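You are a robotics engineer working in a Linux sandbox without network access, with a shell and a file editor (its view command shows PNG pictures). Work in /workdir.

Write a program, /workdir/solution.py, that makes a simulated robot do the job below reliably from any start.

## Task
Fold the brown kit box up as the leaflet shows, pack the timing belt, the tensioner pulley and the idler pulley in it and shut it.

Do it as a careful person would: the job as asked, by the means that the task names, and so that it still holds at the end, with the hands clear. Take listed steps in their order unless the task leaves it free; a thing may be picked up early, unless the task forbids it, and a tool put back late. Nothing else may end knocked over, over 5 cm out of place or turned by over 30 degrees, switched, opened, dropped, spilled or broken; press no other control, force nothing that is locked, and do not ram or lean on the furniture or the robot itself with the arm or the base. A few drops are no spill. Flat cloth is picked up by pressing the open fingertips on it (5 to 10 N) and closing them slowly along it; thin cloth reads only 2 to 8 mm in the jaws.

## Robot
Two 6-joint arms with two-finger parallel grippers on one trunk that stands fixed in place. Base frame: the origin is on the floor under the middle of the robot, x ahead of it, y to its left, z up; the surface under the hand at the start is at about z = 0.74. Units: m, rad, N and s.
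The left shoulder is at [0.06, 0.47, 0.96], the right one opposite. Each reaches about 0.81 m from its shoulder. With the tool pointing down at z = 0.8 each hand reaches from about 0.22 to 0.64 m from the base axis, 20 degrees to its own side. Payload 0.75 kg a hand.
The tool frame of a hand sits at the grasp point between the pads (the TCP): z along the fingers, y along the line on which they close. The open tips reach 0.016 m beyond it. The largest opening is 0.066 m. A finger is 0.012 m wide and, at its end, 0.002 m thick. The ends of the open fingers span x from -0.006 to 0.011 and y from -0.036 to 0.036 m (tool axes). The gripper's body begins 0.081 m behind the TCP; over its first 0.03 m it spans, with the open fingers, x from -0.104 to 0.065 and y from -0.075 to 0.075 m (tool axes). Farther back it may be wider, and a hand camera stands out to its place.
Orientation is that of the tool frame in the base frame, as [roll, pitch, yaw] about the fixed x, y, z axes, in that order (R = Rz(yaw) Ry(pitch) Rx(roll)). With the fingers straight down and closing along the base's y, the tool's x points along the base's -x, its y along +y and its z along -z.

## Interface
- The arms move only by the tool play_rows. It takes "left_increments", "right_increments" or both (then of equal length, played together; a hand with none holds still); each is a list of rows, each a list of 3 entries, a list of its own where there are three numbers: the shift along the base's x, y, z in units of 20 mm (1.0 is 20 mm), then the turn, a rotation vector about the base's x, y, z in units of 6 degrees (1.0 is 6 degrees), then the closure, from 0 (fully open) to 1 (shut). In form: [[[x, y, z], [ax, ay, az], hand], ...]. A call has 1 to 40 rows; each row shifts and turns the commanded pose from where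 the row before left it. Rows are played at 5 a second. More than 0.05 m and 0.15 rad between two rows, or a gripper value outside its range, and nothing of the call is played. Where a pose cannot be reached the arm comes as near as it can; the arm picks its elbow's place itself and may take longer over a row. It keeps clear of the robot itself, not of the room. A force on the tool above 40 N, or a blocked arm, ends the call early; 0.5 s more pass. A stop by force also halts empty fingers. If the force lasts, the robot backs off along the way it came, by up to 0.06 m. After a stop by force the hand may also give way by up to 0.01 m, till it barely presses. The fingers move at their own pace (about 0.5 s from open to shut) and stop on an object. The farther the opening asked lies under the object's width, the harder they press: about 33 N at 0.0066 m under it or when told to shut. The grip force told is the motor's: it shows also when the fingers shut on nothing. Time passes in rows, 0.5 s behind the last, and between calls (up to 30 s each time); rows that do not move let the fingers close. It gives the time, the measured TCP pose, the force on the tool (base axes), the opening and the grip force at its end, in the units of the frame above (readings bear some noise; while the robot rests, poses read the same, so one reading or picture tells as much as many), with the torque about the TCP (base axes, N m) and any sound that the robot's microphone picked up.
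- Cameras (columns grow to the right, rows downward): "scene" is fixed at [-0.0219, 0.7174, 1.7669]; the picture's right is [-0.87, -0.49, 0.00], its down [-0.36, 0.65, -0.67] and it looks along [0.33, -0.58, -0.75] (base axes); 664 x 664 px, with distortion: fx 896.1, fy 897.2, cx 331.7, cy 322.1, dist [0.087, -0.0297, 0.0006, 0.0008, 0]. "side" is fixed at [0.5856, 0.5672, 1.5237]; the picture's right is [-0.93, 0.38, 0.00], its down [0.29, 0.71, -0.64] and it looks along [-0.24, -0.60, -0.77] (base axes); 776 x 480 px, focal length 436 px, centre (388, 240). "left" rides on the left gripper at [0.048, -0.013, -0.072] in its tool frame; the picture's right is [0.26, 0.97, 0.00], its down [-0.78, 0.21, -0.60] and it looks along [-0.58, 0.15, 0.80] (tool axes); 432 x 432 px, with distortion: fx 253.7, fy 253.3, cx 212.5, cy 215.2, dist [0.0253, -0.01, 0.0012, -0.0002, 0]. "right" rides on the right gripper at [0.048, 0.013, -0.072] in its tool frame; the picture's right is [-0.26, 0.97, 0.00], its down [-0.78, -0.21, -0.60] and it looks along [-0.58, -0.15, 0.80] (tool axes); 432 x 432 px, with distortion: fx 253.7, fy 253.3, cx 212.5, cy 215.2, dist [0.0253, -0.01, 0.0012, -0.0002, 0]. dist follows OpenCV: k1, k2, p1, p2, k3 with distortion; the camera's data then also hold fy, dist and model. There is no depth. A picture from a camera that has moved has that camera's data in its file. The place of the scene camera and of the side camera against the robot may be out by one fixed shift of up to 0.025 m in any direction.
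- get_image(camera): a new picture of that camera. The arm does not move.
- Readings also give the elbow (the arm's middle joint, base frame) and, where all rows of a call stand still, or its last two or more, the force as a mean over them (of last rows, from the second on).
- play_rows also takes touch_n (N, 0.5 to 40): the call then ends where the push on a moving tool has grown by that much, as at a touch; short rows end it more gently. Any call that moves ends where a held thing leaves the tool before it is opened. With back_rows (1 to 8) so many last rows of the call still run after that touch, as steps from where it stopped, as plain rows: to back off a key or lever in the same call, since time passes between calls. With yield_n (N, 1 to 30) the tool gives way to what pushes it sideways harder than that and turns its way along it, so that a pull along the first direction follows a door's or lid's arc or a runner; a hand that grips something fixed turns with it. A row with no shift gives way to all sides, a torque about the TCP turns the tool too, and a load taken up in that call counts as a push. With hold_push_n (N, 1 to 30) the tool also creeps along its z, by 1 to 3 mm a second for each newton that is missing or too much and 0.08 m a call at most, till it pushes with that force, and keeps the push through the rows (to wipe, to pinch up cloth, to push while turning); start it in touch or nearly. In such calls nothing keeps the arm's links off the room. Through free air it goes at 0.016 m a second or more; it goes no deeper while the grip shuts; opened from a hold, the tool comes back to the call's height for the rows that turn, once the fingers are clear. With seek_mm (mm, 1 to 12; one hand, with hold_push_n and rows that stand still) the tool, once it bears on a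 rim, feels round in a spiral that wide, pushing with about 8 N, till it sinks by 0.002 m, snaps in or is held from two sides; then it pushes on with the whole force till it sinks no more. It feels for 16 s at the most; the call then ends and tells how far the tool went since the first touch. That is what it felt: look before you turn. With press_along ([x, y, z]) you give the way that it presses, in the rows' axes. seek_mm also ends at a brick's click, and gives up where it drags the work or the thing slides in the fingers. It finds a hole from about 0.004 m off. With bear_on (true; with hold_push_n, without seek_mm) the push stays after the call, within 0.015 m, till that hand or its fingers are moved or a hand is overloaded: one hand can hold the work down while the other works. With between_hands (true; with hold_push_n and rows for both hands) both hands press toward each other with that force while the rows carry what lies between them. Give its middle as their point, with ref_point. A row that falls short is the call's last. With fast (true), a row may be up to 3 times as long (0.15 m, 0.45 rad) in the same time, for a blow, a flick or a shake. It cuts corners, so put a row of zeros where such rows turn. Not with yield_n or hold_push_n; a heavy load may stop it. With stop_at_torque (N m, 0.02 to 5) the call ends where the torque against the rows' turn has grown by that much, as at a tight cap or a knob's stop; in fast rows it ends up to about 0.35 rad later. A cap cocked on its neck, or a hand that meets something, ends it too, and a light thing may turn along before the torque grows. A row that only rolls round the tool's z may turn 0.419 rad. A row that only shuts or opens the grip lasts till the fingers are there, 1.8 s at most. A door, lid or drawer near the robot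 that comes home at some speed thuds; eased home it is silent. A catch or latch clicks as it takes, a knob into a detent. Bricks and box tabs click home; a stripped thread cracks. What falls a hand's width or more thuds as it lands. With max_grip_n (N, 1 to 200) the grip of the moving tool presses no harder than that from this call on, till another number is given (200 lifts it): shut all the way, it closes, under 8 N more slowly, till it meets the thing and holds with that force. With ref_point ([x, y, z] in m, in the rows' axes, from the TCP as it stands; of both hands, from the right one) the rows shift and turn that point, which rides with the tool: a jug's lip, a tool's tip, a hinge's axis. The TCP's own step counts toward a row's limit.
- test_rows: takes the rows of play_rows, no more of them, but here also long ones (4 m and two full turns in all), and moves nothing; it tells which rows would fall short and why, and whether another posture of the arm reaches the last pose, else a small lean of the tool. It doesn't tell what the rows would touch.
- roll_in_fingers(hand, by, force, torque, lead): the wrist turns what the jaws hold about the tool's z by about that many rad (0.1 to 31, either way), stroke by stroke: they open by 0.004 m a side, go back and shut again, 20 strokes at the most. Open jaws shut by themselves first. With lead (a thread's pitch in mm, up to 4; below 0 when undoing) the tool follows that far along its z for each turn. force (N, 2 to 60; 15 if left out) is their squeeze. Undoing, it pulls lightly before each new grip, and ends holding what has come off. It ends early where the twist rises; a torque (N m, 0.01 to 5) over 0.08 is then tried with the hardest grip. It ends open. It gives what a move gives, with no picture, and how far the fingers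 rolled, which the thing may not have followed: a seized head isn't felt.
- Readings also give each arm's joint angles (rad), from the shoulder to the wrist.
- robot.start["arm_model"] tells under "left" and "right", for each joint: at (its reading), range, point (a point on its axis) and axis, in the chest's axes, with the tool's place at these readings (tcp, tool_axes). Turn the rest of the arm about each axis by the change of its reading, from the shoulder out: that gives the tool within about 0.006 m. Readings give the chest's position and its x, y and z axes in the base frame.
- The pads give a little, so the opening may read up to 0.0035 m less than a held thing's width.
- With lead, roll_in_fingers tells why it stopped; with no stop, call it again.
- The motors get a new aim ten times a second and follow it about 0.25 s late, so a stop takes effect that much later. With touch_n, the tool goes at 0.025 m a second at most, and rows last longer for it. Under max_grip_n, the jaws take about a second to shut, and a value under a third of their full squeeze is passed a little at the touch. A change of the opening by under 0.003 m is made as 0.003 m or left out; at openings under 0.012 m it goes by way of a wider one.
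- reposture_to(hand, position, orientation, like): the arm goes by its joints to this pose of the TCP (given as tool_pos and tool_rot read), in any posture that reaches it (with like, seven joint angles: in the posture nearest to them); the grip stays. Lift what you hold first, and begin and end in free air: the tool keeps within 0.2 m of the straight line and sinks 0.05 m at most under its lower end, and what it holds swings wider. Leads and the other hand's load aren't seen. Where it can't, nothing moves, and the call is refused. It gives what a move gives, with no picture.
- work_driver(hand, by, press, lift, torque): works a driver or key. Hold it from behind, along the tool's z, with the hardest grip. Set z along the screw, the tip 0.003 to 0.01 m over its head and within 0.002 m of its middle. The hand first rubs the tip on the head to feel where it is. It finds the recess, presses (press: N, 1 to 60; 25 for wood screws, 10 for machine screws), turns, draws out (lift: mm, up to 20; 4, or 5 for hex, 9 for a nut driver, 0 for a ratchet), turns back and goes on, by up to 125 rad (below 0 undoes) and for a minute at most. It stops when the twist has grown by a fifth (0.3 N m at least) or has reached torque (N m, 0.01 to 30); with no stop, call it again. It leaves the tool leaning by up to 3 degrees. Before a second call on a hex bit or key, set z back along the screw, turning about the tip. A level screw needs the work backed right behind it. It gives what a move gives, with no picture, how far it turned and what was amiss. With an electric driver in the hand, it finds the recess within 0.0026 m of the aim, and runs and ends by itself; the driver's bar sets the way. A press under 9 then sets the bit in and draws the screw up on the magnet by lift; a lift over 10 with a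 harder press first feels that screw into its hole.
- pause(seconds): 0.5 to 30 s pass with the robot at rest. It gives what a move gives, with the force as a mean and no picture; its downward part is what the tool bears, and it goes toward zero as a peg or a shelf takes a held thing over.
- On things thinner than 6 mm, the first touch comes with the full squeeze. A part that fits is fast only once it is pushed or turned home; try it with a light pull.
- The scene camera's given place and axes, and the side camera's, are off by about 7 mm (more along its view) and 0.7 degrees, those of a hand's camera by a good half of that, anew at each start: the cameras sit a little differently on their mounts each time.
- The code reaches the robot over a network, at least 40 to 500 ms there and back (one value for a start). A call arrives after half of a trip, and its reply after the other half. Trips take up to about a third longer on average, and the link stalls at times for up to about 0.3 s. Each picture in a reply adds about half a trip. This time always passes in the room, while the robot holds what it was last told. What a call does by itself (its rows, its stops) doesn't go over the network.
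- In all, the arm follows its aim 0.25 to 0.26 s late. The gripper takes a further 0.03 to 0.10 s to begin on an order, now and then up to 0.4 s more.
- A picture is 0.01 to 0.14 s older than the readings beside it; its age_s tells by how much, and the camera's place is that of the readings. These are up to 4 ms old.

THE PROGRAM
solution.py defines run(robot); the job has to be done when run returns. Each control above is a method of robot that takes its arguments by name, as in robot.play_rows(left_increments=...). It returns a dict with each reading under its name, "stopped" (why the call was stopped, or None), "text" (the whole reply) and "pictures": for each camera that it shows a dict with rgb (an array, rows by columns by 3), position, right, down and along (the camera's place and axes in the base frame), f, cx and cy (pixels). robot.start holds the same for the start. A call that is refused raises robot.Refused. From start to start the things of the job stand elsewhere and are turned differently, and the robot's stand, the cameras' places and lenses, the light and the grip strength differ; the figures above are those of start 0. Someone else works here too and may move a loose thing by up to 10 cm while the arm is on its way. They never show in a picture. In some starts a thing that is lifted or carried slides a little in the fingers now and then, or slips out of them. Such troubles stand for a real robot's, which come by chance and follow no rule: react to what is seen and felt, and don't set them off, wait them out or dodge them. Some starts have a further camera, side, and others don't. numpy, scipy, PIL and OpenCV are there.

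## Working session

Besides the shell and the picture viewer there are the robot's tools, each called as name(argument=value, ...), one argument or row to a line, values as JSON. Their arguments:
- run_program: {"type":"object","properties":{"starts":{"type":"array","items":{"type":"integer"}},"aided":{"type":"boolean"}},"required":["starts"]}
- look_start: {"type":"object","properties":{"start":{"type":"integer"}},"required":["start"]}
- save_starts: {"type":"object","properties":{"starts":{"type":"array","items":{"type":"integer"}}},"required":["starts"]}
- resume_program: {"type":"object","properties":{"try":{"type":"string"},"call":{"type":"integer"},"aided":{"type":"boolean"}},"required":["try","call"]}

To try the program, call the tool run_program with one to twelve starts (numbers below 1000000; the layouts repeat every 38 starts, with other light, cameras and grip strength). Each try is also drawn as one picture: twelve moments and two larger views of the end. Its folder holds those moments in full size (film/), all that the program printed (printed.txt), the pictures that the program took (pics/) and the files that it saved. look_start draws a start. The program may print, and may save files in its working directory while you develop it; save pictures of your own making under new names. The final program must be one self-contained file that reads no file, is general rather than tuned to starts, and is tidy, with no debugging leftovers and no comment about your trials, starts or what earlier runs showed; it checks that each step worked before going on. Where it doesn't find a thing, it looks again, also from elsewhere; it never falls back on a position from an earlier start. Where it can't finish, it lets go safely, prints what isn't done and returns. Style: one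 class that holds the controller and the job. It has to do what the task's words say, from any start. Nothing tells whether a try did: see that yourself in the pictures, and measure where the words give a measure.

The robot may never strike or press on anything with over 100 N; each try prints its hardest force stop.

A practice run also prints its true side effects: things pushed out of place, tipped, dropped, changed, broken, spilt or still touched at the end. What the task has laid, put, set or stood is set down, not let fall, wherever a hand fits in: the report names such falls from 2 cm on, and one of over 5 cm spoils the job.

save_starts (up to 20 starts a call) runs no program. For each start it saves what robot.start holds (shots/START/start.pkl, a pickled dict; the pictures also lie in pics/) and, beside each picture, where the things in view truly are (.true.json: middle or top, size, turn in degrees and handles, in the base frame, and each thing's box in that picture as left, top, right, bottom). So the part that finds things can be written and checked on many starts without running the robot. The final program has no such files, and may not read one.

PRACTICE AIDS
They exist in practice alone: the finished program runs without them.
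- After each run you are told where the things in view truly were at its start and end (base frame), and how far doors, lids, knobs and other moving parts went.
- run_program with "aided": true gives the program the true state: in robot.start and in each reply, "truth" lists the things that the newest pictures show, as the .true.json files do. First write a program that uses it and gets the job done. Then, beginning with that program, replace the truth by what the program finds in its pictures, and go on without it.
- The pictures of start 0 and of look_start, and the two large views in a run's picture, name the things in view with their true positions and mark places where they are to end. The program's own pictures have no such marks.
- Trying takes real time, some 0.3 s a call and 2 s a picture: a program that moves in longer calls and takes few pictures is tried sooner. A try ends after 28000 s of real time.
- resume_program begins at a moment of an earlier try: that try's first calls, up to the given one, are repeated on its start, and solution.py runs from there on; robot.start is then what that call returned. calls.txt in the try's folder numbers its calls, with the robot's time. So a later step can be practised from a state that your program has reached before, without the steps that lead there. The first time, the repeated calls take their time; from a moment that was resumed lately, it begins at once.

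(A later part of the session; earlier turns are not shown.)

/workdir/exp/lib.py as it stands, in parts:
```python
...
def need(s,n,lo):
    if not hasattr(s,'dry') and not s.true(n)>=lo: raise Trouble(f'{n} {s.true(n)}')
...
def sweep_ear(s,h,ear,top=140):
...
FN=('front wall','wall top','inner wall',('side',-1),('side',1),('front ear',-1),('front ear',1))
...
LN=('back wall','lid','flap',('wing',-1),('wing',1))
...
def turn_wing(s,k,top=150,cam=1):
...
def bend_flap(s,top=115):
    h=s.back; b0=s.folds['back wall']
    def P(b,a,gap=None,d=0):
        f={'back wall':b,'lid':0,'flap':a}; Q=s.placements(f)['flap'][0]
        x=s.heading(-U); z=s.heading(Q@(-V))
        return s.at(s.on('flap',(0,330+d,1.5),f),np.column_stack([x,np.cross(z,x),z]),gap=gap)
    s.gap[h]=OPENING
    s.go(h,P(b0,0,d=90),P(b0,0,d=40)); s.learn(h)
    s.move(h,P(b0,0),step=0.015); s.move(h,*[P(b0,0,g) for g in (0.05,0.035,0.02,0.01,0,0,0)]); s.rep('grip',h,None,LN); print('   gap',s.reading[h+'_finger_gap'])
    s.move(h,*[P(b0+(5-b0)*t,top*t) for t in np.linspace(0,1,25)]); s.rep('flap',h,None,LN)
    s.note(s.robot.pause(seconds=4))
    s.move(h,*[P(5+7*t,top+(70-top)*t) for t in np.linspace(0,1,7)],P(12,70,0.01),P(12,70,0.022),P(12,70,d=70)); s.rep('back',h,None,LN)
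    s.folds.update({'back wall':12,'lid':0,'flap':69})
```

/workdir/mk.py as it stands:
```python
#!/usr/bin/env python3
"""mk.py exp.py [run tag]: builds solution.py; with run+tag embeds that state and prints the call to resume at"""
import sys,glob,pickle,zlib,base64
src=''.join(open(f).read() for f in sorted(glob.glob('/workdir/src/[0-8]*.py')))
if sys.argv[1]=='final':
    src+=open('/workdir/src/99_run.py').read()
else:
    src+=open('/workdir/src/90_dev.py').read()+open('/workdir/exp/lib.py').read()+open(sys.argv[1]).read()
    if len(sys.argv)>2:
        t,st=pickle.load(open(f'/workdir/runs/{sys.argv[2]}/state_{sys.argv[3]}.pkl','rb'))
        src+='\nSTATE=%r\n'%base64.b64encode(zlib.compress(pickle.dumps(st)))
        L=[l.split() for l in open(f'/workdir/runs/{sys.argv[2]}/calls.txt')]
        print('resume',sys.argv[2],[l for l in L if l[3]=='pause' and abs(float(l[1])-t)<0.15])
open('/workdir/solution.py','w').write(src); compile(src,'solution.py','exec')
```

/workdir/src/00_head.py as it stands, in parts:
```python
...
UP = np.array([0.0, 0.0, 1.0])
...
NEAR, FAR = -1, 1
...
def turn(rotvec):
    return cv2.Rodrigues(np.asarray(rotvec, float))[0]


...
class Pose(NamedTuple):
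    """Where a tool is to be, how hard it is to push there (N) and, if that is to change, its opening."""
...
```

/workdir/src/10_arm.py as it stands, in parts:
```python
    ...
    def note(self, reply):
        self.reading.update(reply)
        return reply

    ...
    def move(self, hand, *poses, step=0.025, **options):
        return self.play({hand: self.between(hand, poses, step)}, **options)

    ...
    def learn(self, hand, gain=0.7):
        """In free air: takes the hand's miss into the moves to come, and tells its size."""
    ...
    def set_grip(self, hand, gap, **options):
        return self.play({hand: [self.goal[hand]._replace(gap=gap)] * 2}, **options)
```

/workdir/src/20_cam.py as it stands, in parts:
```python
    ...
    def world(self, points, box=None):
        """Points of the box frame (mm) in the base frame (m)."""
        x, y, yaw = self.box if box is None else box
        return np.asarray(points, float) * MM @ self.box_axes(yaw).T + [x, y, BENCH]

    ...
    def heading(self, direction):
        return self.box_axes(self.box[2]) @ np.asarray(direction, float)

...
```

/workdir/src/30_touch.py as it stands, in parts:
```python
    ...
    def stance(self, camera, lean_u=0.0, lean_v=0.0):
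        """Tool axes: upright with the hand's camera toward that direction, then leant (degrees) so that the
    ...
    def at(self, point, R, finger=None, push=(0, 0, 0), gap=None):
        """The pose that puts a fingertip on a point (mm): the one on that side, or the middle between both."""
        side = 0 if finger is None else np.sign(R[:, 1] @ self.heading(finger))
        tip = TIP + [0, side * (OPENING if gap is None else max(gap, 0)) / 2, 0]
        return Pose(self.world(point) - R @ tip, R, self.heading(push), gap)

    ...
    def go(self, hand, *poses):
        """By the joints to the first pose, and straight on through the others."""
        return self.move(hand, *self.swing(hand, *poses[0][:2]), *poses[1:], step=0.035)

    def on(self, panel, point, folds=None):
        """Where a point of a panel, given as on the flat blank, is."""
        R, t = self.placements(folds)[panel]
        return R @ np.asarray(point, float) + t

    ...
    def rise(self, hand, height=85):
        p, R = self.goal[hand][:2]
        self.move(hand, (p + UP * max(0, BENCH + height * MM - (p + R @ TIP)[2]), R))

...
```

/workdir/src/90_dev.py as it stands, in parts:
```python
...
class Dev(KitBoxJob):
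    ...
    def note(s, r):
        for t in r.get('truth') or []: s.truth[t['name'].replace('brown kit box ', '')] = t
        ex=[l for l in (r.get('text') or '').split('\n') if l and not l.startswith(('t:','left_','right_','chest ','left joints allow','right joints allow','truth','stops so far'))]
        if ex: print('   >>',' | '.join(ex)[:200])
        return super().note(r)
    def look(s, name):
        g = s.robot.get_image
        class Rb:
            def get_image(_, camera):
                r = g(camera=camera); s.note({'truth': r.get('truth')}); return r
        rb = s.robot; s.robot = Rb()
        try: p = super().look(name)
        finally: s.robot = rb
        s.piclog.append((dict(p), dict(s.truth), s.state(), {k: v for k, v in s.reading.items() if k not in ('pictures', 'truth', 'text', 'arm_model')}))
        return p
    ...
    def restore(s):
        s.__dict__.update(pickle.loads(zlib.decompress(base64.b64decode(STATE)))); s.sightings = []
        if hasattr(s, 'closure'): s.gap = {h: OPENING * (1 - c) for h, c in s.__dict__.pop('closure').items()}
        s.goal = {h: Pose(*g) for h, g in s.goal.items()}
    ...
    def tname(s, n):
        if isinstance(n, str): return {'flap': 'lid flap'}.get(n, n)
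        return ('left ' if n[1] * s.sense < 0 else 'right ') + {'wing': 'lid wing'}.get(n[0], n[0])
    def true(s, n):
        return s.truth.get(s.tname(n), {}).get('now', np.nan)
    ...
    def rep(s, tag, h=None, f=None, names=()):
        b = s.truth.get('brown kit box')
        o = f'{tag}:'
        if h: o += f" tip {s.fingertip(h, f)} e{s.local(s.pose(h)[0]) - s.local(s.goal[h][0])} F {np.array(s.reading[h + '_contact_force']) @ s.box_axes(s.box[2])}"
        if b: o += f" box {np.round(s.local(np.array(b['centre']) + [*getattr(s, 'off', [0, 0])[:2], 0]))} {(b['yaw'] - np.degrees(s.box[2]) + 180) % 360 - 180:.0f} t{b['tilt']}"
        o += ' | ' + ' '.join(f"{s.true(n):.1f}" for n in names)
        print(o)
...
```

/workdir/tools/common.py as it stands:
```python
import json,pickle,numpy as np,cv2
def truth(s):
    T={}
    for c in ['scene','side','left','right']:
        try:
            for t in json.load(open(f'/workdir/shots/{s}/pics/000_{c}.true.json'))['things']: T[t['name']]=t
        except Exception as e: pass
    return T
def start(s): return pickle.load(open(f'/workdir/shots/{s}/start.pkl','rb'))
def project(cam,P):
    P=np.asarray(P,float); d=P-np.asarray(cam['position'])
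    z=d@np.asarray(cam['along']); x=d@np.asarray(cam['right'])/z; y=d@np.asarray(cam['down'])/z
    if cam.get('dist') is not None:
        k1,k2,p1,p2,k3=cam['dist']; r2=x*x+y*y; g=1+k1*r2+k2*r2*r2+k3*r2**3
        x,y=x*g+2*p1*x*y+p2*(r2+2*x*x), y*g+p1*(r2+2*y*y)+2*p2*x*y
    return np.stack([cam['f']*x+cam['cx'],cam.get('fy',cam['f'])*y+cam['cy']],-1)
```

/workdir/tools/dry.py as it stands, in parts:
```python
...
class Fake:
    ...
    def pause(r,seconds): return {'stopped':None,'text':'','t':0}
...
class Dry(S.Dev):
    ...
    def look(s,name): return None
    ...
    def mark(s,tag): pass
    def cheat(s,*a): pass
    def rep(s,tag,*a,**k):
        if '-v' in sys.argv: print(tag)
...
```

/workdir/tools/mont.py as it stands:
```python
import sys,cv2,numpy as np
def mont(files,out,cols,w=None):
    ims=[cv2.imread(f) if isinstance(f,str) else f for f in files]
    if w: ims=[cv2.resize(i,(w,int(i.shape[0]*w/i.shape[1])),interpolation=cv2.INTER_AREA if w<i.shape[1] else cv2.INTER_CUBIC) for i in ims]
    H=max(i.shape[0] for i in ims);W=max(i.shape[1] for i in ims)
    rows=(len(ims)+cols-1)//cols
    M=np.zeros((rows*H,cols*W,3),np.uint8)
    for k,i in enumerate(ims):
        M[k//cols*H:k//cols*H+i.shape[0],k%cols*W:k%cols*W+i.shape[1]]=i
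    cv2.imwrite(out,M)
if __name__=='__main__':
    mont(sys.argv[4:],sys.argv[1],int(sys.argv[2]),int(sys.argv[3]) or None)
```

View /workdir/v/a.png

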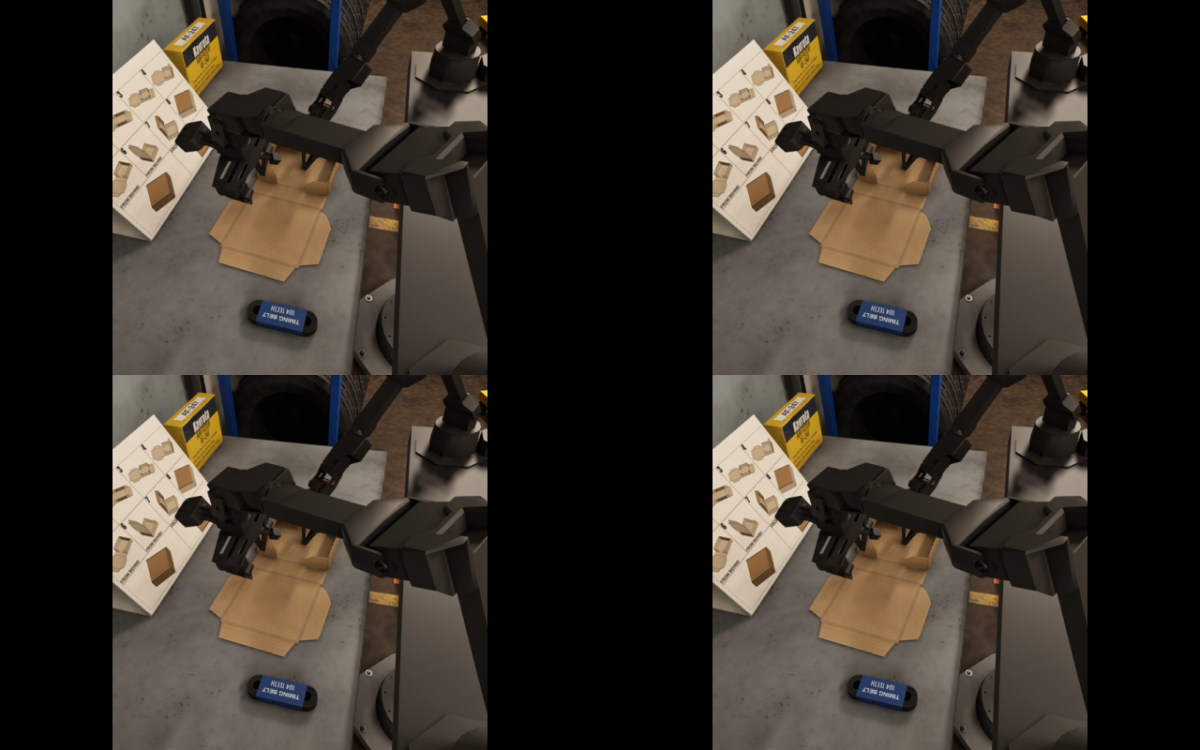

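```bash
cd /workdir && cat >> exp/lib.py <<'EOF'
def rim_pose(s,tilt=0,push=0,up=0,gap=None):
    p,R=s.at((0,-88.3,20+up),s.stance(-U,0,0))[:2]; o=s.world((0,-93.1,0)); Q=turn(s.heading(U)*s.sense*np.radians(tilt))
    return Pose(o+Q@(p-o),Q@R,-push*UP,gap)
def hold_front(s):
    h=s.front; s.gap[h]=0.04
    s.go(h,rim_pose(s,up=75),rim_pose(s,up=40)); s.learn(h); s.move(h,rim_pose(s),step=0.015); s.set_grip(h,0); s.rep('hold',h,None,FN[:3]); print('   gap',s.reading[h+'_finger_gap'])
def raise_back(s):
    h=s.back; s.gap[h]=0; R=s.stance(-U,0,-40)
    P=lambda a,d=0: s.at(s.on('flap',(0,336+d,0),{'back wall':a,'lid':np.interp(a,(10,25),(0,8))}),R)
    s.go(h,s.at((0,375,90),R),s.at((0,375,10),R)); s.learn(h)
    s.move(s.front,rim_pose(s,4),rim_pose(s,8)); s.rep('tilt',s.front,None,LN[:3]); s.look(h)
    s.move(h,s.at((0,336,10),R),step=0.012)
    s.move(s.front,rim_pose(s,4),rim_pose(s,0),rim_pose(s,0,10)); s.rep('untilt',s.front,None,LN[:3])
    for A in (np.linspace(4,45,11),np.linspace(49,90,11)):
        s.move(h,*[P(a) for a in A]); s.rep(A[-1],h,None,LN[:3])
    s.note(s.robot.pause(seconds=3))
    s.move(h,*[P(a) for a in np.linspace(90,38,10)],P(38,40)); s.rep('rest',h,None,LN[:3]); need(s,'back wall',20); s.folds['back wall']=53; s.folds['lid']=1
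EOF
cat > exp/e30.py <<'EOF'
def experiment(s):
    s.restore(); h=s.front; s.look('scene'); s.cheat()
    s.rise(h); hold_front(s)
    raise_back(s); s.mark('raised'); s.cheat(*LN[:2])
    turn_wing(s,FAR,cam=-1); s.cheat(*LN[:2]); turn_wing(s,NEAR,cam=1); s.mark('wings'); s.cheat(*LN[:2]); s.look('scene')
    bend_flap(s); s.mark('bent'); s.look('scene')
EOF
./mk.py exp/e30.py 043_start1 front && python3 tools/dry.py
```

```text
resume 043_start1 [['186', '458.4', 's', 'pause']]
   gap 0.002
  ! turn_wing:772 lreach -3@21/24 
  ! turn_wing:773 lreach 1@2/3 
  ! turn_wing:773 lreach 1@0/7 
   gap 0.002
  ! turn_wing:774 lreach -1@3/24 
   gap 0.002
   gap 0.002
  ! bend_flap:786 lbody -1@23/25 flap
  ! bend_flap:788 lbody -1@0/12 flap
calls 26 rows 315
```

```bash
cd /workdir && python3 - <<'EOF'
import pickle,numpy as np
t,st=pickle.load(open('runs/043_start1/state_front.pkl','rb'))
print(st['box'],np.degrees(st['box'][2]),st['off'],st['errors'],st['folds'])
EOF
```

```text
[ 0.43496134 -0.0811831  -0.11640456] -6.669489750846747 [-0.00403866 -0.0001831  -0.0116848 ] {'left': array([-0.00200353,  0.0017064 , -0.00203656, -0.00280535, -0.00079605,
       -0.00466363, -0.00752828, -0.00737122,  0.00356008, -0.00227895,
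        0.00270018, -0.05252117, -0.00041391,  0.00398128, -0.00312776]), 'right': array([-1.28112028e-03, -4.13355785e-05,  8.43494297e-03, -7.83465873e-04,
       -3.66442403e-03, -1.81718691e-05, -2.25593912e-03,  1.06788034e-02,
       -1.77647498e-02,  2.17249978e-02,  3.96600814e-02,  1.78100579e-03,
        6.79448150e-04, -3.30404683e-03,  1.64897765e-04]), 'scene': array([-0.01363584, -0.01833316, -0.01088492,  0.00453778, -0.01227544,
       -0.00375238]), 'side': array([-0.01363694, -0.0111873 , -0.01090165, -0.00850268,  0.00021791,
       -0.00541114])} {'base': 0.0, 'front wall': 90, 'wall top': 90, 'inner wall': 90, 'back wall': 0.0, 'lid': 0.0, 'flap': 0.0, ('side', -1): 90.6, ('front ear', -1): 82.3, ('back ear', -1): 82, ('wing', -1): 0.0, ('side', 1): 90.6, ('front ear', 1): 82.5, ('back ear', 1): 82, ('wing', 1): 0.0}
```

```bash
cd /workdir && cat >> exp/lib.py <<'EOF'
def carry_box(s,box):
    a=s.box.copy(); way=[rim_pose(s,2,up=3)]
    for t in np.linspace(0.1,1,10): s.box=a+(np.array(box)-a)*t; way.append(rim_pose(s,2,up=3))
    s.move(s.front,*way,rim_pose(s),rim_pose(s,0,8)); s.rep('carried',s.front)
EOF
cat > exp/e30.py <<'EOF'
def experiment(s):
    s.restore(); h=s.front; s.look('scene'); s.cheat()
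    s.rise(h); hold_front(s); carry_box(s,(0.42,-0.075,np.radians(6))); s.cheat()
    raise_back(s); s.mark('raised'); s.cheat(*LN[:2])
    turn_wing(s,FAR,cam=-1); s.cheat(*LN[:2]); turn_wing(s,NEAR,cam=1); s.mark('wings'); s.cheat(*LN[:2]); s.look('scene')
    bend_flap(s); s.mark('bent'); s.look('scene')
EOF
./mk.py exp/e30.py 043_start1 front && python3 tools/dry.py
```

```text
resume 043_start1 [['186', '458.4', 's', 'pause']]
   gap 0.002
   gap 0.002
   gap 0.002
   gap 0.002
  ! bend_flap:786 lbody -1@23/25 flap
  ! bend_flap:788 lbody -1@0/12 flap
calls 27 rows 319
```

resume_program(
  try="043_start1",
  call=186,
  aided=true,
)

```text
start 1: the program ran to its end; ended at 491 s after 17 calls; force stops 0; side effects: kit box front is still touched; kit box inner is still touched; picture: runs/044_start1/film.png
truly, at the start (base frame, m): brown kit box middle [0.435, -0.091, 0.741], turned -3.0 degrees; timing belt middle [0.381, 0.353, 0.751], turned -1.0 degrees; brown kit box inside top [0.435, -0.089, 0.743], turned -3.0 degrees; tensioner pulley middle [0.606, -0.284, 0.751], turned -124.0 degrees; idler pulley middle [0.423, -0.333, 0.751], turned -152.0 degrees; brown kit box left front ear middle [0.308, -0.201, 0.741], turned to -0.0 degrees (shut 90.0, open 0.0); brown kit box wall top middle [0.427, -0.234, 0.741], turned to -0.0 degrees (shut 90.0, open 0.0); brown kit box front wall middle [0.428, -0.207, 0.741], turned to -0.0 degrees (shut 90.0, open 0.0); brown kit box inner wall middle [0.425, -0.261, 0.741], turned to 0.0 degrees (shut 90.0, open 0.0); brown kit box left side middle [0.315, -0.084, 0.741], turned to 0.0 degrees (shut 90.0, open 0.0); brown kit box left back ear middle [0.322, 0.031, 0.741], turned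 to 0.0 degrees (shut 90.0, open 0.0); brown kit box right front ear middle [0.549, -0.216, 0.741], turned to -0.0 degrees (shut 90.0, open 0.0); brown kit box left lid wing middle [0.339, 0.145, 0.741], turned to 0.0 degrees (shut 90.0, open 0.0); brown kit box right side middle [0.556, -0.098, 0.741], turned to 0.0 degrees (shut 90.0, open 0.0); brown kit box back wall middle [0.442, 0.024, 0.741], turned to -0.0 degrees (shut 90.0, open 0.0); brown kit box lid middle [0.449, 0.135, 0.741], turned to 0.0 degrees (shut 90.0, open 0.0)
truly, at the end (base frame, m): brown kit box middle [0.425, -0.079, 0.742], turned 5.0 degrees; timing belt middle [0.381, 0.353, 0.751], turned -1.0 degrees; tensioner pulley middle [0.606, -0.284, 0.751], turned -124.0 degrees; idler pulley middle [0.423, -0.333, 0.751], turned -152.0 degrees; brown kit box inner wall middle [0.433, -0.164, 0.767], turned to 99.0 degrees (shut 90.0, open 0.0); brown kit box front wall middle [0.433, -0.171, 0.766], turned to 89.7 degrees (shut 90.0, open 0.0); brown kit box wall top middle [0.433, -0.167, 0.79], turned to 81.5 degrees (shut 90.0, open 0.0); brown kit box right front ear middle [0.5, -0.161, 0.765], turned to 89.6 degrees (shut 90.0, open 0.0); brown kit box left front ear middle [0.366, -0.174, 0.766], turned to 89.6 degrees (shut 90.0, open 0.0); brown kit box right side middle [0.52, -0.07, 0.766], turned to 90.6 degrees (shut 90.0, open 0.0); brown kit box left side middle [0.328, -0.089, 0.766], turned to 89.0 degrees (shut 90.0, open 0.0); brown kit box lid flap middle [0.394, 0.246, 0.786], turned to 1.2 degrees (shut 90.0, open 0.0); brown kit box right back ear middle [0.485, 0.017, 0.766], turned to 85.7 degrees (shut 90.0, open 0.0); brown kit box left back ear middle [0.345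, 0.008, 0.767], turned to 76.0 degrees (shut 90.0, open 0.0); brown kit box back wall middle [0.414, 0.036, 0.742], turned to -1.5 degrees (shut 90.0, open 0.0); brown kit box lid middle [0.403, 0.144, 0.761], turned to 14.4 degrees (shut 90.0, open 0.0)
truly, parts that move: brown kit box left front ear turns from 90 (shut) to 0 (open) degrees: -0 at the start, -0 to 89.6 on the way, 89.6 at the end; brown kit box wall top turns from 90 (shut) to 0 (open) degrees: -0 at the start, -0 to 81.6 on the way, 81.5 at the end; brown kit box front wall turns from 90 (shut) to 0 (open) degrees: -0 at the start, -0 to 90.5 on the way, 89.7 at the end; brown kit box inner wall turns from 90 (shut) to 0 (open) degrees: 0 at the start, 0 to 101.4 on the way, 99 at the end; brown kit box left side turns from 90 (shut) to 0 (open) degrees: 0 at the start, 0 to 90.6 on the way, 89 at the end; brown kit box left back ear turns from 90 (shut) to 0 (open) degrees: 0 at the start, 0 to 76.5 on the way, 76 at the end; brown kit box right front ear turns from 90 (shut) to 0 (open) degrees: -0 at the start, -0 to 89.6 on the way, 89.6 at the end; brown kit box left lid wing turns from 90 (shut) to 0 (open) degrees: 0 at the start, 0 to 0 on the way, 0 at the end
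hold: tip [ -0.3 -88.1  20.3] e[-0.3  0.1  0.3] F [0.  0.7 1.6] box [-1.  1.  2.] 1 t0 | 89.6 81.3 99.2
   gap 0.0084
carried: tip [ -0.6 -90.1  20.2] e[-0.6 -1.8  0.2] F [-3.1 -3.6  8.7] box [-1. -1.  2.] 0 t0 | 
tilt: tip [  1.1 -92.6  21.3] e[ 1.  -1.5  0.8] F [5.  3.9 0.1] box [ 1. -2. 14.] 1 t7 | -0.2 -1.0 0.0
untilt: tip [  1.5 -92.8  20.2] e[ 1.5 -4.5  0.2] F [-1.2 -2.8  9.6] box [ 2. -4.  1.] 1 t0 | -0.2 5.1 0.2
45.0: tip [  2.  246.3 188. ] e[ 2.1  1.3 -3.3] F [ 0.1  1.8 -3.9] box [ 2. -4.  5.] -0 t2 | -0.2 40.8 2.3
90.0: tip [  0.5  66.1 244.1] e[0.5 0.3 0. ] F [-5.1  6.1 -1.2] box [ 2. -3.  2.] -0 t1 | -2.5 14.4 2.3
rest: tip [  3.  294.3 200.3] e[ 3.  -0.5  0.2] F [ 4.2 -2.4 -1.2] box [ 2. -3.  2.] -0 t0 | -1.5 14.4 1.2
TROUBLE back wall -1.5
```

```bash
cd /workdir && ls runs/044_start1/pics runs/044_start1/film; python3 - <<'EOF'
import cv2,glob,sys
sys.path.insert(0,'tools')
from mont import mont
f=sorted(glob.glob('runs/044_start1/pics/*.png'))
a=cv2.imread(f[-1])[180:480,200:520]; b=cv2.imread(f[-2])
mont([a,b],'v/a.png',2,700)
EOF
```

```text
runs/044_start1/film:
00_434s.png
01_434s.png
02_457s.png
03_457s.png
04_459s.png
05_459s.png
06_483s.png
07_483s.png
08_490s.png
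09_490s.png
10_491s.png
11_491s.png

runs/044_start1/pics:
237_scene.json
237_scene.png
245_left.json
245_left.png
253_scene.json
253_scene.png
```

View /workdir/v/a.png

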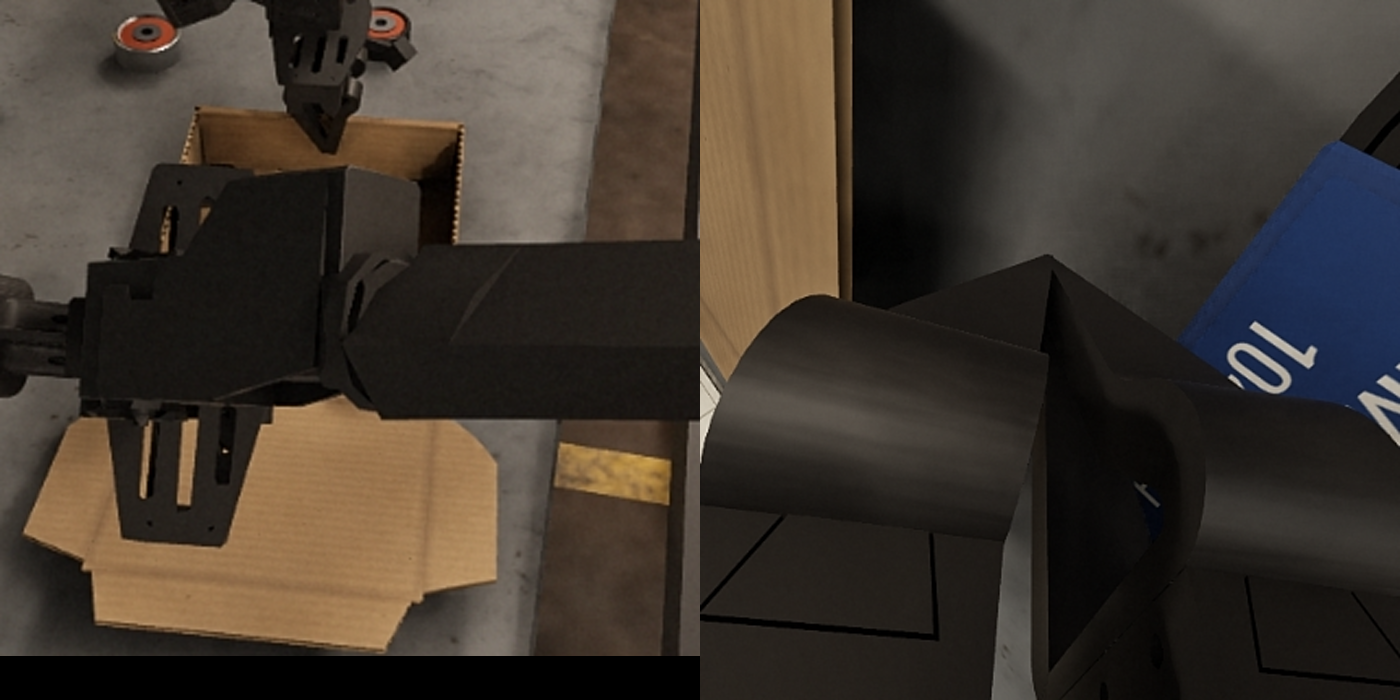

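```bash
cd /workdir && cat > exp/e31.py <<'EOF'
def experiment(s):
    s.restore(); h=s.back; s.look('scene'); s.cheat(*LN[:3]); BE=(('back ear',-1),('back ear',1))
    s.rise(h,200)
    for k in (NEAR,FAR): s.folds['back ear',k]=70; sweep_ear(s,h,('back ear',k),165); s.cheat(); s.rise(h,120)
    s.mark('ears')
    R=s.stance(-U,0,-40)
    P=lambda b,l,d=0: s.at(s.on('lid',(0,300+d,0),{'back wall':b,'lid':l}),R)
    s.go(h,s.at((0,385,120),R),s.at((0,375,15),R)); s.learn(h)
    s.move(h,s.at((0,330,15),R))
    P=lambda b,l,d=0: s.at(s.on('flap',(0,330+d,0),{'back wall':b,'lid':l,'flap':0}),R)
    for b in range(0,91,10):
        s.move(h,P(b,max(10,b*0.7))); s.rep(b,h,None,LN[:3]+BE)
        if b==30: s.mark('b30')
        if b>=30: need(s,'back wall',8)
        if b==60: break
EOF
./mk.py exp/e31.py 044_start1 fail && python3 tools/dry.py
```

```text
resume 044_start1 [['203', '491.4', 's', 'pause']]
calls 22 rows 131
```

resume_program(
  try="044_start1",
  call=203,
  aided=true,
)

```text
start 1: the program ran to its end; ended at 546 s after 26 calls; force stops 0; side effects: kit box front is still touched; kit box inner is still touched; kit box flap is still touched; picture: runs/045_start1/film.png
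truly, at the start (base frame, m): brown kit box middle [0.435, -0.091, 0.741], turned -3.0 degrees; timing belt middle [0.381, 0.353, 0.751], turned -1.0 degrees; brown kit box inside top [0.435, -0.089, 0.743], turned -3.0 degrees; tensioner pulley middle [0.606, -0.284, 0.751], turned -124.0 degrees; idler pulley middle [0.423, -0.333, 0.751], turned -152.0 degrees; brown kit box left front ear middle [0.308, -0.201, 0.741], turned to -0.0 degrees (shut 90.0, open 0.0); brown kit box wall top middle [0.427, -0.234, 0.741], turned to -0.0 degrees (shut 90.0, open 0.0); brown kit box front wall middle [0.428, -0.207, 0.741], turned to -0.0 degrees (shut 90.0, open 0.0); brown kit box inner wall middle [0.425, -0.261, 0.741], turned to 0.0 degrees (shut 90.0, open 0.0); brown kit box left side middle [0.315, -0.084, 0.741], turned to 0.0 degrees (shut 90.0, open 0.0); brown kit box left back ear middle [0.322, 0.031, 0.741], turned to 0.0 degrees (shut 90.0, open 0.0); brown kit box right front ear middle [0.549, -0.216, 0.741], turned to -0.0 degrees (shut 90.0, open 0.0); brown kit box left lid wing middle [0.339, 0.145, 0.741], turned to 0.0 degrees (shut 90.0, open 0.0); brown kit box right side middle [0.556, -0.098, 0.741], turned to 0.0 degrees (shut 90.0, open 0.0); brown kit box back wall middle [0.442, 0.024, 0.741], turned to -0.0 degrees (shut 90.0, open 0.0); brown kit box lid middle [0.449, 0.135, 0.741], turned to 0.0 degrees (shut 90.0, open 0.0)
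truly, at the end (base frame, m): brown kit box middle [0.425, -0.079, 0.742], turned 5.0 degrees; timing belt middle [0.381, 0.353, 0.751], turned -1.0 degrees; brown kit box inside top [0.424, -0.078, 0.743], turned 5.0 degrees; tensioner pulley middle [0.606, -0.284, 0.751], turned -124.0 degrees; idler pulley middle [0.423, -0.333, 0.751], turned -152.0 degrees; brown kit box inner wall middle [0.433, -0.164, 0.767], turned to 99.0 degrees (shut 90.0, open 0.0); brown kit box front wall middle [0.433, -0.171, 0.766], turned to 90.0 degrees (shut 90.0, open 0.0); brown kit box wall top middle [0.433, -0.167, 0.79], turned to 81.5 degrees (shut 90.0, open 0.0); brown kit box lid flap middle [0.402, 0.166, 0.909], turned to 0.9 degrees (shut 90.0, open 0.0); brown kit box left front ear middle [0.365, -0.174, 0.766], turned to 89.6 degrees (shut 90.0, open 0.0); brown kit box right side middle [0.52, -0.07, 0.766], turned to 90.6 degrees (shut 90.0, open 0.0); brown kit box lid middle [0.407, 0.107, 0.821], turned to 48.5 degrees (shut 90.0, open 0.0); brown kit box left side middle [0.328, -0.088, 0.766], turned to 89.0 degrees (shut 90.0, open 0.0); brown kit box right lid wing middle [0.517, 0.119, 0.823], turned to 0.0 degrees (shut 90.0, open 0.0); brown kit box left lid wing middle [0.297, 0.099, 0.823], turned to 0.0 degrees (shut 90.0, open 0.0); brown kit box right back ear middle [0.486, 0.01, 0.766], turned to 100.8 degrees (shut 90.0, open 0.0)
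truly, parts that move: brown kit box left front ear turns from 90 (shut) to 0 (open) degrees: -0 at the start, -0 to 89.6 on the way, 89.6 at the end; brown kit box wall top turns from 90 (shut) to 0 (open) degrees: -0 at the start, -0 to 81.6 on the way, 81.5 at the end; brown kit box front wall turns from 90 (shut) to 0 (open) degrees: -0 at the start, -0 to 90.5 on the way, 90 at the end; brown kit box inner wall turns from 90 (shut) to 0 (open) degrees: 0 at the start, 0 to 99.2 on the way, 99 at the end; brown kit box left side turns from 90 (shut) to 0 (open) degrees: 0 at the start, 0 to 90.6 on the way, 89 at the end; brown kit box left back ear turns from 90 (shut) to 0 (open) degrees: 0 at the start, 0 to 154.1 on the way, 91.3 at the end; brown kit box right front ear turns from 90 (shut) to 0 (open) degrees: -0 at the start, -0 to 89.6 on the way, 89.6 at the end; brown kit box left lid wing turns from 90 (shut) to 0 (open) degrees: 0 at the start, 0 to 0 on the way, 0 at the end
ear: tip [-53.1 103.9  26.9] e[ 2.   1.  -2.3] F [-4.6  6.1  1.8] box [0. 0. 2.] 1 t0 | 89.0 82.2
ear: tip [-50.6  70.1  27.1] e[ 2.7  1.1 -2. ] F [-3.5  7.8  0.7] box [0. 0. 2.] 1 t0 | 89.0 120.3
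ear: tip [-66.5  48.4  27.8] e[ 5.7  2.  -1.6] F [-2.2  6.4  0.7] box [0. 0. 2.] 1 t0 | 89.0 153.2
back: tip [-59.9 112.1  85.9] e[ 1.1 -0.  -3.3] F [-0.3  1.4 -3.3] box [-1.  0.  2.] 1 t0 | 89.0 91.3
ear: tip [ 62.2 101.1  28.8] e[ 0.1 -0.1 -1.6] F [-4.4  6.9  2.1] box [0. 0. 2.] 1 t0 | 90.6 85.7
ear: tip [60.2 67.7 27.8] e[-0.1  0.5 -2.6] F [-5.1  8.4  1.6] box [0. 0. 2.] 1 t0 | 90.6 131.7
ear: tip [78.9 45.4 28.3] e[-0.4  0.7 -2.3] F [-7.1  9.7  0.9] box [0. 0. 2.] 1 t0 | 90.6 168.6
back: tip [ 68.9 111.8  87.4] e[ 0.9  1.4 -3.1] F [-0.9  0.6 -3.3] box [0. 0. 2.] 1 t0 | 90.6 100.8
0: tip [  0.3 328.4  30.8] e[ 0.3  1.  -2.3] F [ 2.4 -0.2 -2.2] box [ 1. -0.  2.] 1 t0 | -0.0 20.6 0.9 91.3 100.8
10: tip [  0.1 318.5  72.4] e[ 0.1  0.1 -1.1] F [-0.5  0.6 -3.1] box [ 1. -0.  1.] 1 t0 | -0.0 28.6 0.9 91.3 100.8
20: tip [  0.7 297.1 120.3] e[ 0.8  1.7 -2.8] F [-0.9  1.9 -3.7] box [ 1. -0.  2.] 1 t0 | -0.0 37.0 0.9 91.3 100.8
30: tip [  0.8 256.5 171.2] e[ 0.8  2.3 -1.3] F [-1.   0.3 -4. ] box [ 1. -0.  2.] 1 t0 | -0.0 48.4 0.9 91.3 100.8
TROUBLE back wall -0.0
```

```bash
cd /workdir && python3 - <<'EOF'
import re
p='src/90_dev.py'; t=open(p).read()
t=t.replace("""        for t in r.get('truth') or []: s.truth[t['name'].replace('brown kit box ', '')] = t
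""","""        if r.get('truth'):
            for t in s.truth.values(): t['stale'] = True
        for t in r.get('truth') or []: s.truth[t['name'].replace('brown kit box ', '')] = dict(t)
        w, l, b = (s.truth.get(n) for n in ('back wall', 'lid', 'brown kit box'))
        if l and b and not l.get('stale') and (not w or w.get('stale')):
            yaw = np.radians(b['yaw']); d = (np.array(l['centre']) - b['centre']) * 1e3; a = np.radians(l['now'])
            s.truth['back wall'] = dict(now=np.degrees(np.arctan2(d[2], d[:2] @ [-np.sin(yaw), np.cos(yaw)] - 91.6) - np.arctan2(86.5 * np.sin(a), 48 + 86.5 * np.cos(a))), centre=[0, 0, 0], derived=True)
""")
t=t.replace("""' '.join(f"{s.true(n):.1f}" for n in names)""","""' '.join(f"{s.true(n):.1f}" + '~' * bool(s.truth.get(s.tname(n), {}).get('stale')) for n in names)""")
t=t.replace("s.piclog.append((dict(p), dict(s.truth),","s.piclog.append((dict(p), {k: dict(v) for k, v in s.truth.items()},")
open(p,'w').write(t)
p='exp/lib.py'; t=open(p).read()
t=t.replace("""    P=lambda a,d=0: s.at(s.on('flap',(0,336+d,0),{'back wall':a,'lid':np.interp(a,(10,25),(0,8))}),R)
    s.go(h,s.at((0,375,90),R)""","""    P=lambda a,d=0: s.at(s.on('flap',(0,np.interp(a,(0,60),(336,310))+d,0),{'back wall':0.3*a,'lid':0.7*a}),R)
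    s.go(h,s.at((0,375,90),R)""")
t=t.replace("np.linspace(49,90,11)):\n        s.move(h,*[P(a) for a in A]); s.rep(A[-1],h,None,LN[:3])","np.linspace(49,70,6),np.linspace(74,95,6)):\n        s.move(h,*[P(a) for a in A]); s.rep(A[-1],h,None,LN[:3])")
t=t.replace("""np.linspace(90,38,10)],P(38,40)); s.rep('rest',h,None,LN[:3]); need(s,'back wall',20); s.folds['back wall']=53; s.folds['lid']=1""","""np.linspace(95,42,10)],P(42,70)); s.rep('rest',h,None,LN[:3]); need(s,'lid',20); s.folds['back wall']=17; s.folds['lid']=38""")
t=t.replace("h=s.back; b0=s.folds['back wall']\n    def P(b,a,gap=None,d=0):\n        f={'back wall':b,'lid':0,'flap':a}","h=s.back; b0=s.folds['back wall']+s.folds['lid']; wall=s.folds['back wall']\n    def P(b,a,gap=None,d=0):\n        f={'back wall':wall*b/b0,'lid':b-wall*b/b0,'flap':a}")
open(p,'w').write(t)
EOF
cat > exp/e30.py <<'EOF'
def experiment(s):
    s.restore(); h=s.front; s.look('scene'); s.cheat()
    s.rise(h); hold_front(s); carry_box(s,(0.42,-0.075,np.radians(6))); s.cheat()
    s.folds['back ear',NEAR]=70; sweep_ear(s,s.back,('back ear',NEAR),160); s.rise(s.back,120); s.mark('held')
    raise_back(s); s.mark('raised'); s.cheat(*LN[:2])
    turn_wing(s,FAR,cam=-1); s.cheat(*LN[:2]); turn_wing(s,NEAR,cam=1); s.mark('wings'); s.cheat(*LN[:2]); s.look('scene')
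EOF
./mk.py exp/e30.py 043_start1 front && python3 tools/dry.py; python3 -c "
import pickle
L=pickle.load(open('runs/045_start1/pics.pkl','rb')); print(L[-1][1]['lid']); print(L[-1][1]['timing belt'])"
```

```text
resume 043_start1 [['186', '458.4', 's', 'pause']]
   gap 0.002
   gap 0.002
   gap 0.002
calls 29 rows 307
{'name': 'brown kit box lid', 'centre': [0.407, 0.107, 0.82], 'moves': 'turns', 'axis': [1.0, 0.09, 0.0], 'pivot': [0.412, 0.059, 0.748], 'now': 48.4, 'shut_open': [90.0, 0.0]}
{'name': 'timing belt', 'centre': [0.381, 0.353, 0.751], 'size': [0.137, 0.043, 0.022], 'yaw': -1.0, 'tilt': 0, 'foot_top_z': [0.74, 0.762]}
```

resume_program(
  try="043_start1",
  call=186,
  aided=true,
)

```text
start 1: the program ran to its end; ended at 569 s after 39 calls; force stops 0; side effects: kit box front is still touched; kit box inner is still touched; picture: runs/046_start1/film.png
truly, at the start (base frame, m): brown kit box middle [0.435, -0.091, 0.741], turned -3.0 degrees; timing belt middle [0.381, 0.353, 0.751], turned -1.0 degrees; brown kit box inside top [0.435, -0.089, 0.743], turned -3.0 degrees; tensioner pulley middle [0.606, -0.284, 0.751], turned -124.0 degrees; idler pulley middle [0.423, -0.333, 0.751], turned -152.0 degrees; brown kit box left front ear middle [0.308, -0.201, 0.741], turned to -0.0 degrees (shut 90.0, open 0.0); brown kit box wall top middle [0.427, -0.234, 0.741], turned to -0.0 degrees (shut 90.0, open 0.0); brown kit box front wall middle [0.428, -0.207, 0.741], turned to -0.0 degrees (shut 90.0, open 0.0); brown kit box inner wall middle [0.425, -0.261, 0.741], turned to 0.0 degrees (shut 90.0, open 0.0); brown kit box left side middle [0.315, -0.084, 0.741], turned to 0.0 degrees (shut 90.0, open 0.0); brown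 kit box left back ear middle [0.322, 0.031, 0.741], turned to 0.0 degrees (shut 90.0, open 0.0); brown kit box right front ear middle [0.549, -0.216, 0.741], turned to -0.0 degrees (shut 90.0, open 0.0); brown kit box left lid wing middle [0.339, 0.145, 0.741], turned to 0.0 degrees (shut 90.0, open 0.0); brown kit box right side middle [0.556, -0.098, 0.741], turned to 0.0 degrees (shut 90.0, open 0.0); brown kit box back wall middle [0.442, 0.024, 0.741], turned to -0.0 degrees (shut 90.0, open 0.0); brown kit box lid middle [0.449, 0.135, 0.741], turned to 0.0 degrees (shut 90.0, open 0.0)
truly, at the end (base frame, m): brown kit box middle [0.431, -0.082, 0.742], turned 4.0 degrees; timing belt middle [0.381, 0.353, 0.751], turned -1.0 degrees; brown kit box inside top [0.431, -0.081, 0.743], turned 4.0 degrees; tensioner pulley middle [0.606, -0.284, 0.751], turned -124.0 degrees; idler pulley middle [0.423, -0.333, 0.751], turned -152.0 degrees; brown kit box inner wall middle [0.438, -0.167, 0.767], turned to 98.4 degrees (shut 90.0, open 0.0); brown kit box front wall middle [0.438, -0.174, 0.766], turned to 89.7 degrees (shut 90.0, open 0.0); brown kit box wall top middle [0.438, -0.171, 0.79], turned to 82.1 degrees (shut 90.0, open 0.0); brown kit box right front ear middle [0.505, -0.166, 0.765], turned to 89.6 degrees (shut 90.0, open 0.0); brown kit box left front ear middle [0.371, -0.176, 0.765], turned to 89.6 degrees (shut 90.0, open 0.0); brown kit box lid flap middle [0.408, 0.229, 0.827], turned to -9.8 degrees (shut 90.0, open 0.0); brown kit box right side middle [0.528, -0.075, 0.766], turned to 90.3 degrees (shut 90.0, open 0.0); brown kit box left side middle [0.335, -0.09, 0.766], turned to 90.4 degrees (shut 90.0, open 0.0); brown kit box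 left lid wing middle [0.32, 0.121, 0.799], turned to 79.3 degrees (shut 90.0, open 0.0); brown kit box lid middle [0.415, 0.134, 0.781], turned to 28.0 degrees (shut 90.0, open 0.0); brown kit box left back ear middle [0.356, 0.001, 0.766], turned to 89.3 degrees (shut 90.0, open 0.0)
truly, parts that move: brown kit box left front ear turns from 90 (shut) to 0 (open) degrees: -0 at the start, -0 to 89.6 on the way, 89.6 at the end; brown kit box wall top turns from 90 (shut) to 0 (open) degrees: -0 at the start, -0 to 82.2 on the way, 82.1 at the end; brown kit box front wall turns from 90 (shut) to 0 (open) degrees: -0 at the start, -0 to 90.5 on the way, 89.7 at the end; brown kit box inner wall turns from 90 (shut) to 0 (open) degrees: 0 at the start, 0 to 99.2 on the way, 98.4 at the end; brown kit box left side turns from 90 (shut) to 0 (open) degrees: 0 at the start, 0 to 90.6 on the way, 90.4 at the end; brown kit box left back ear turns from 90 (shut) to 0 (open) degrees: 0 at the start, 0 to 150.9 on the way, 89.3 at the end; brown kit box right front ear turns from 90 (shut) to 0 (open) degrees: -0 at the start, -0 to 89.6 on the way, 89.6 at the end; brown kit box left lid wing turns from 90 (shut) to 0 (open) degrees: 0 at the start, -0.2 to 134.3 on the way, 79.3 at the end
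hold: tip [ -0.1 -88.   20.1] e[-0.1  0.2  0.1] F [-0.4  0.8  3.2] box [-1.  1.  2.] 1 t0 | 89.7 81.3 99.2
   gap 0.0084
carried: tip [ -0.8 -89.4  20. ] e[-0.8 -1.1  0. ] F [-3.  -3.2  8.7] box [-1. -0.  2.] 0 t0 | 
ear: tip [-56.2 105.7  28.1] e[-0.5  1.7 -1.1] F [-3.3  6.2  1.6] box [0. 0. 2.] 1 t0 | 90.4 77.6
ear: tip [-51.   73.2  28.2] e[ 1.7  1.9 -1. ] F [-2.4  8.   1.8] box [0. 0. 2.] 1 t0 | 90.4 117.5
ear: tip [-66.   51.3  29.2] e[ 3.1  2.9 -0.2] F [-3.   8.8  1.7] box [0. 0. 2.] 1 t0 | 90.4 150.2
back: tip [-59.8 113.1  87.6] e[ 1.3  1.  -1.7] F [-0.   0.9 -3.2] box [0. 0. 1.] 1 t0 | 90.4 89.4
tilt: tip [  0.4 -92.9  20.5] e[ 0.3 -1.7  0. ] F [ 4.6  3.3 -0.5] box [-0. -2. 13.] 1 t8 | 10.5 -1.1 0.0
untilt: tip [  1.8 -92.7  20.1] e[ 1.9 -4.5  0.1] F [ 1.  -1.5 10.1] box [ 2. -4.  2.] 1 t0 | 5.2 5.2 0.1
45.0: tip [  2.9 267.  135.5] e[ 2.8  2.5 -1.2] F [-0.4  3.4 -3. ] box [ 2. -4.  2.] -0 t0 | 14.0 34.2 2.3
70.0: tip [  1.5 198.6 176.7] e[ 1.5  2.4 -1.6] F [-4.5  4.9 -1. ] box [ 2. -4.  3.] -0 t1 | 15.0 55.0 2.3
95.0: tip [  0.9 123.2 191.8] e[ 0.8  2.7 -2.5] F [-3.2  5.9 -2. ] box [ 2. -4.  4.] -0 t2 | 16.8 78.3 1.5
rest: tip [  2.6 323.6 176.8] e[ 2.7 -0.3 -0.1] F [ 5.1 -2.2 -1.4] box [ 2. -4.  2.] -0 t0 | -1.3 35.1 1.4
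grip: tip [125.  253.8  77.1] e[ 3.   0.2 -0. ] F [-3.9  2.1  1.9] box [0. 1. 2.] 1 t0 | -1.1 35.1 1.4 0.0~ 0.0
   gap 0.0017
   >> left hand out of reach, approached as far as the arm can: row 23 (row 23: joint 6 at its end (1 is at the shoulder); short by 0.006 m and 0.105 rad)
wing: tip [ 72.5 241.5  95.9] e[0. 0. 0.] F [ 4.5 -2.  -2.4] box [2. 2. 2.] -0 t0 | -0.7 32.5 -20.1 0.0 133.1
   >> left hand out of reach, approached as far as the arm can: row 1 (row 1: joint 6 at its end (1 is at the shoulder); short by 0.011 m and 0.087 rad)
back: tip [ 71.6 242.4  95.5] e[0. 0. 0.] F [ 1.4 -1.  -1.9] box [2. 3. 2.] -0 t0 | -0.7 32.3 -19.6 0.0 133.9
grip: tip [-120.7  255.8   71.9] e[ 1.3 -0.8 -1. ] F [-2.6  2.1  3.3] box [0. 0. 2.] 1 t0 | -1.2 32.6 -6.7 -0.2 133.9~
   gap 0.0017
wing: tip [-81.2 247.9  78.1] e[-14.3  -1.   -7.1] F [-9.6  7.  -0.2] box [ 1. -6.  3.] 3 t1 | 0.2 22.9 -20.7 133.5 78.9
back: tip [-88.6 315.5 147.1] e[ 3.4 -2.1  1.6] F [ 3.3 -2.3 -3.2] box [ 5. -6.  2.] 1 t0 | -0.9 28.0 -9.8 79.3 78.9~
```

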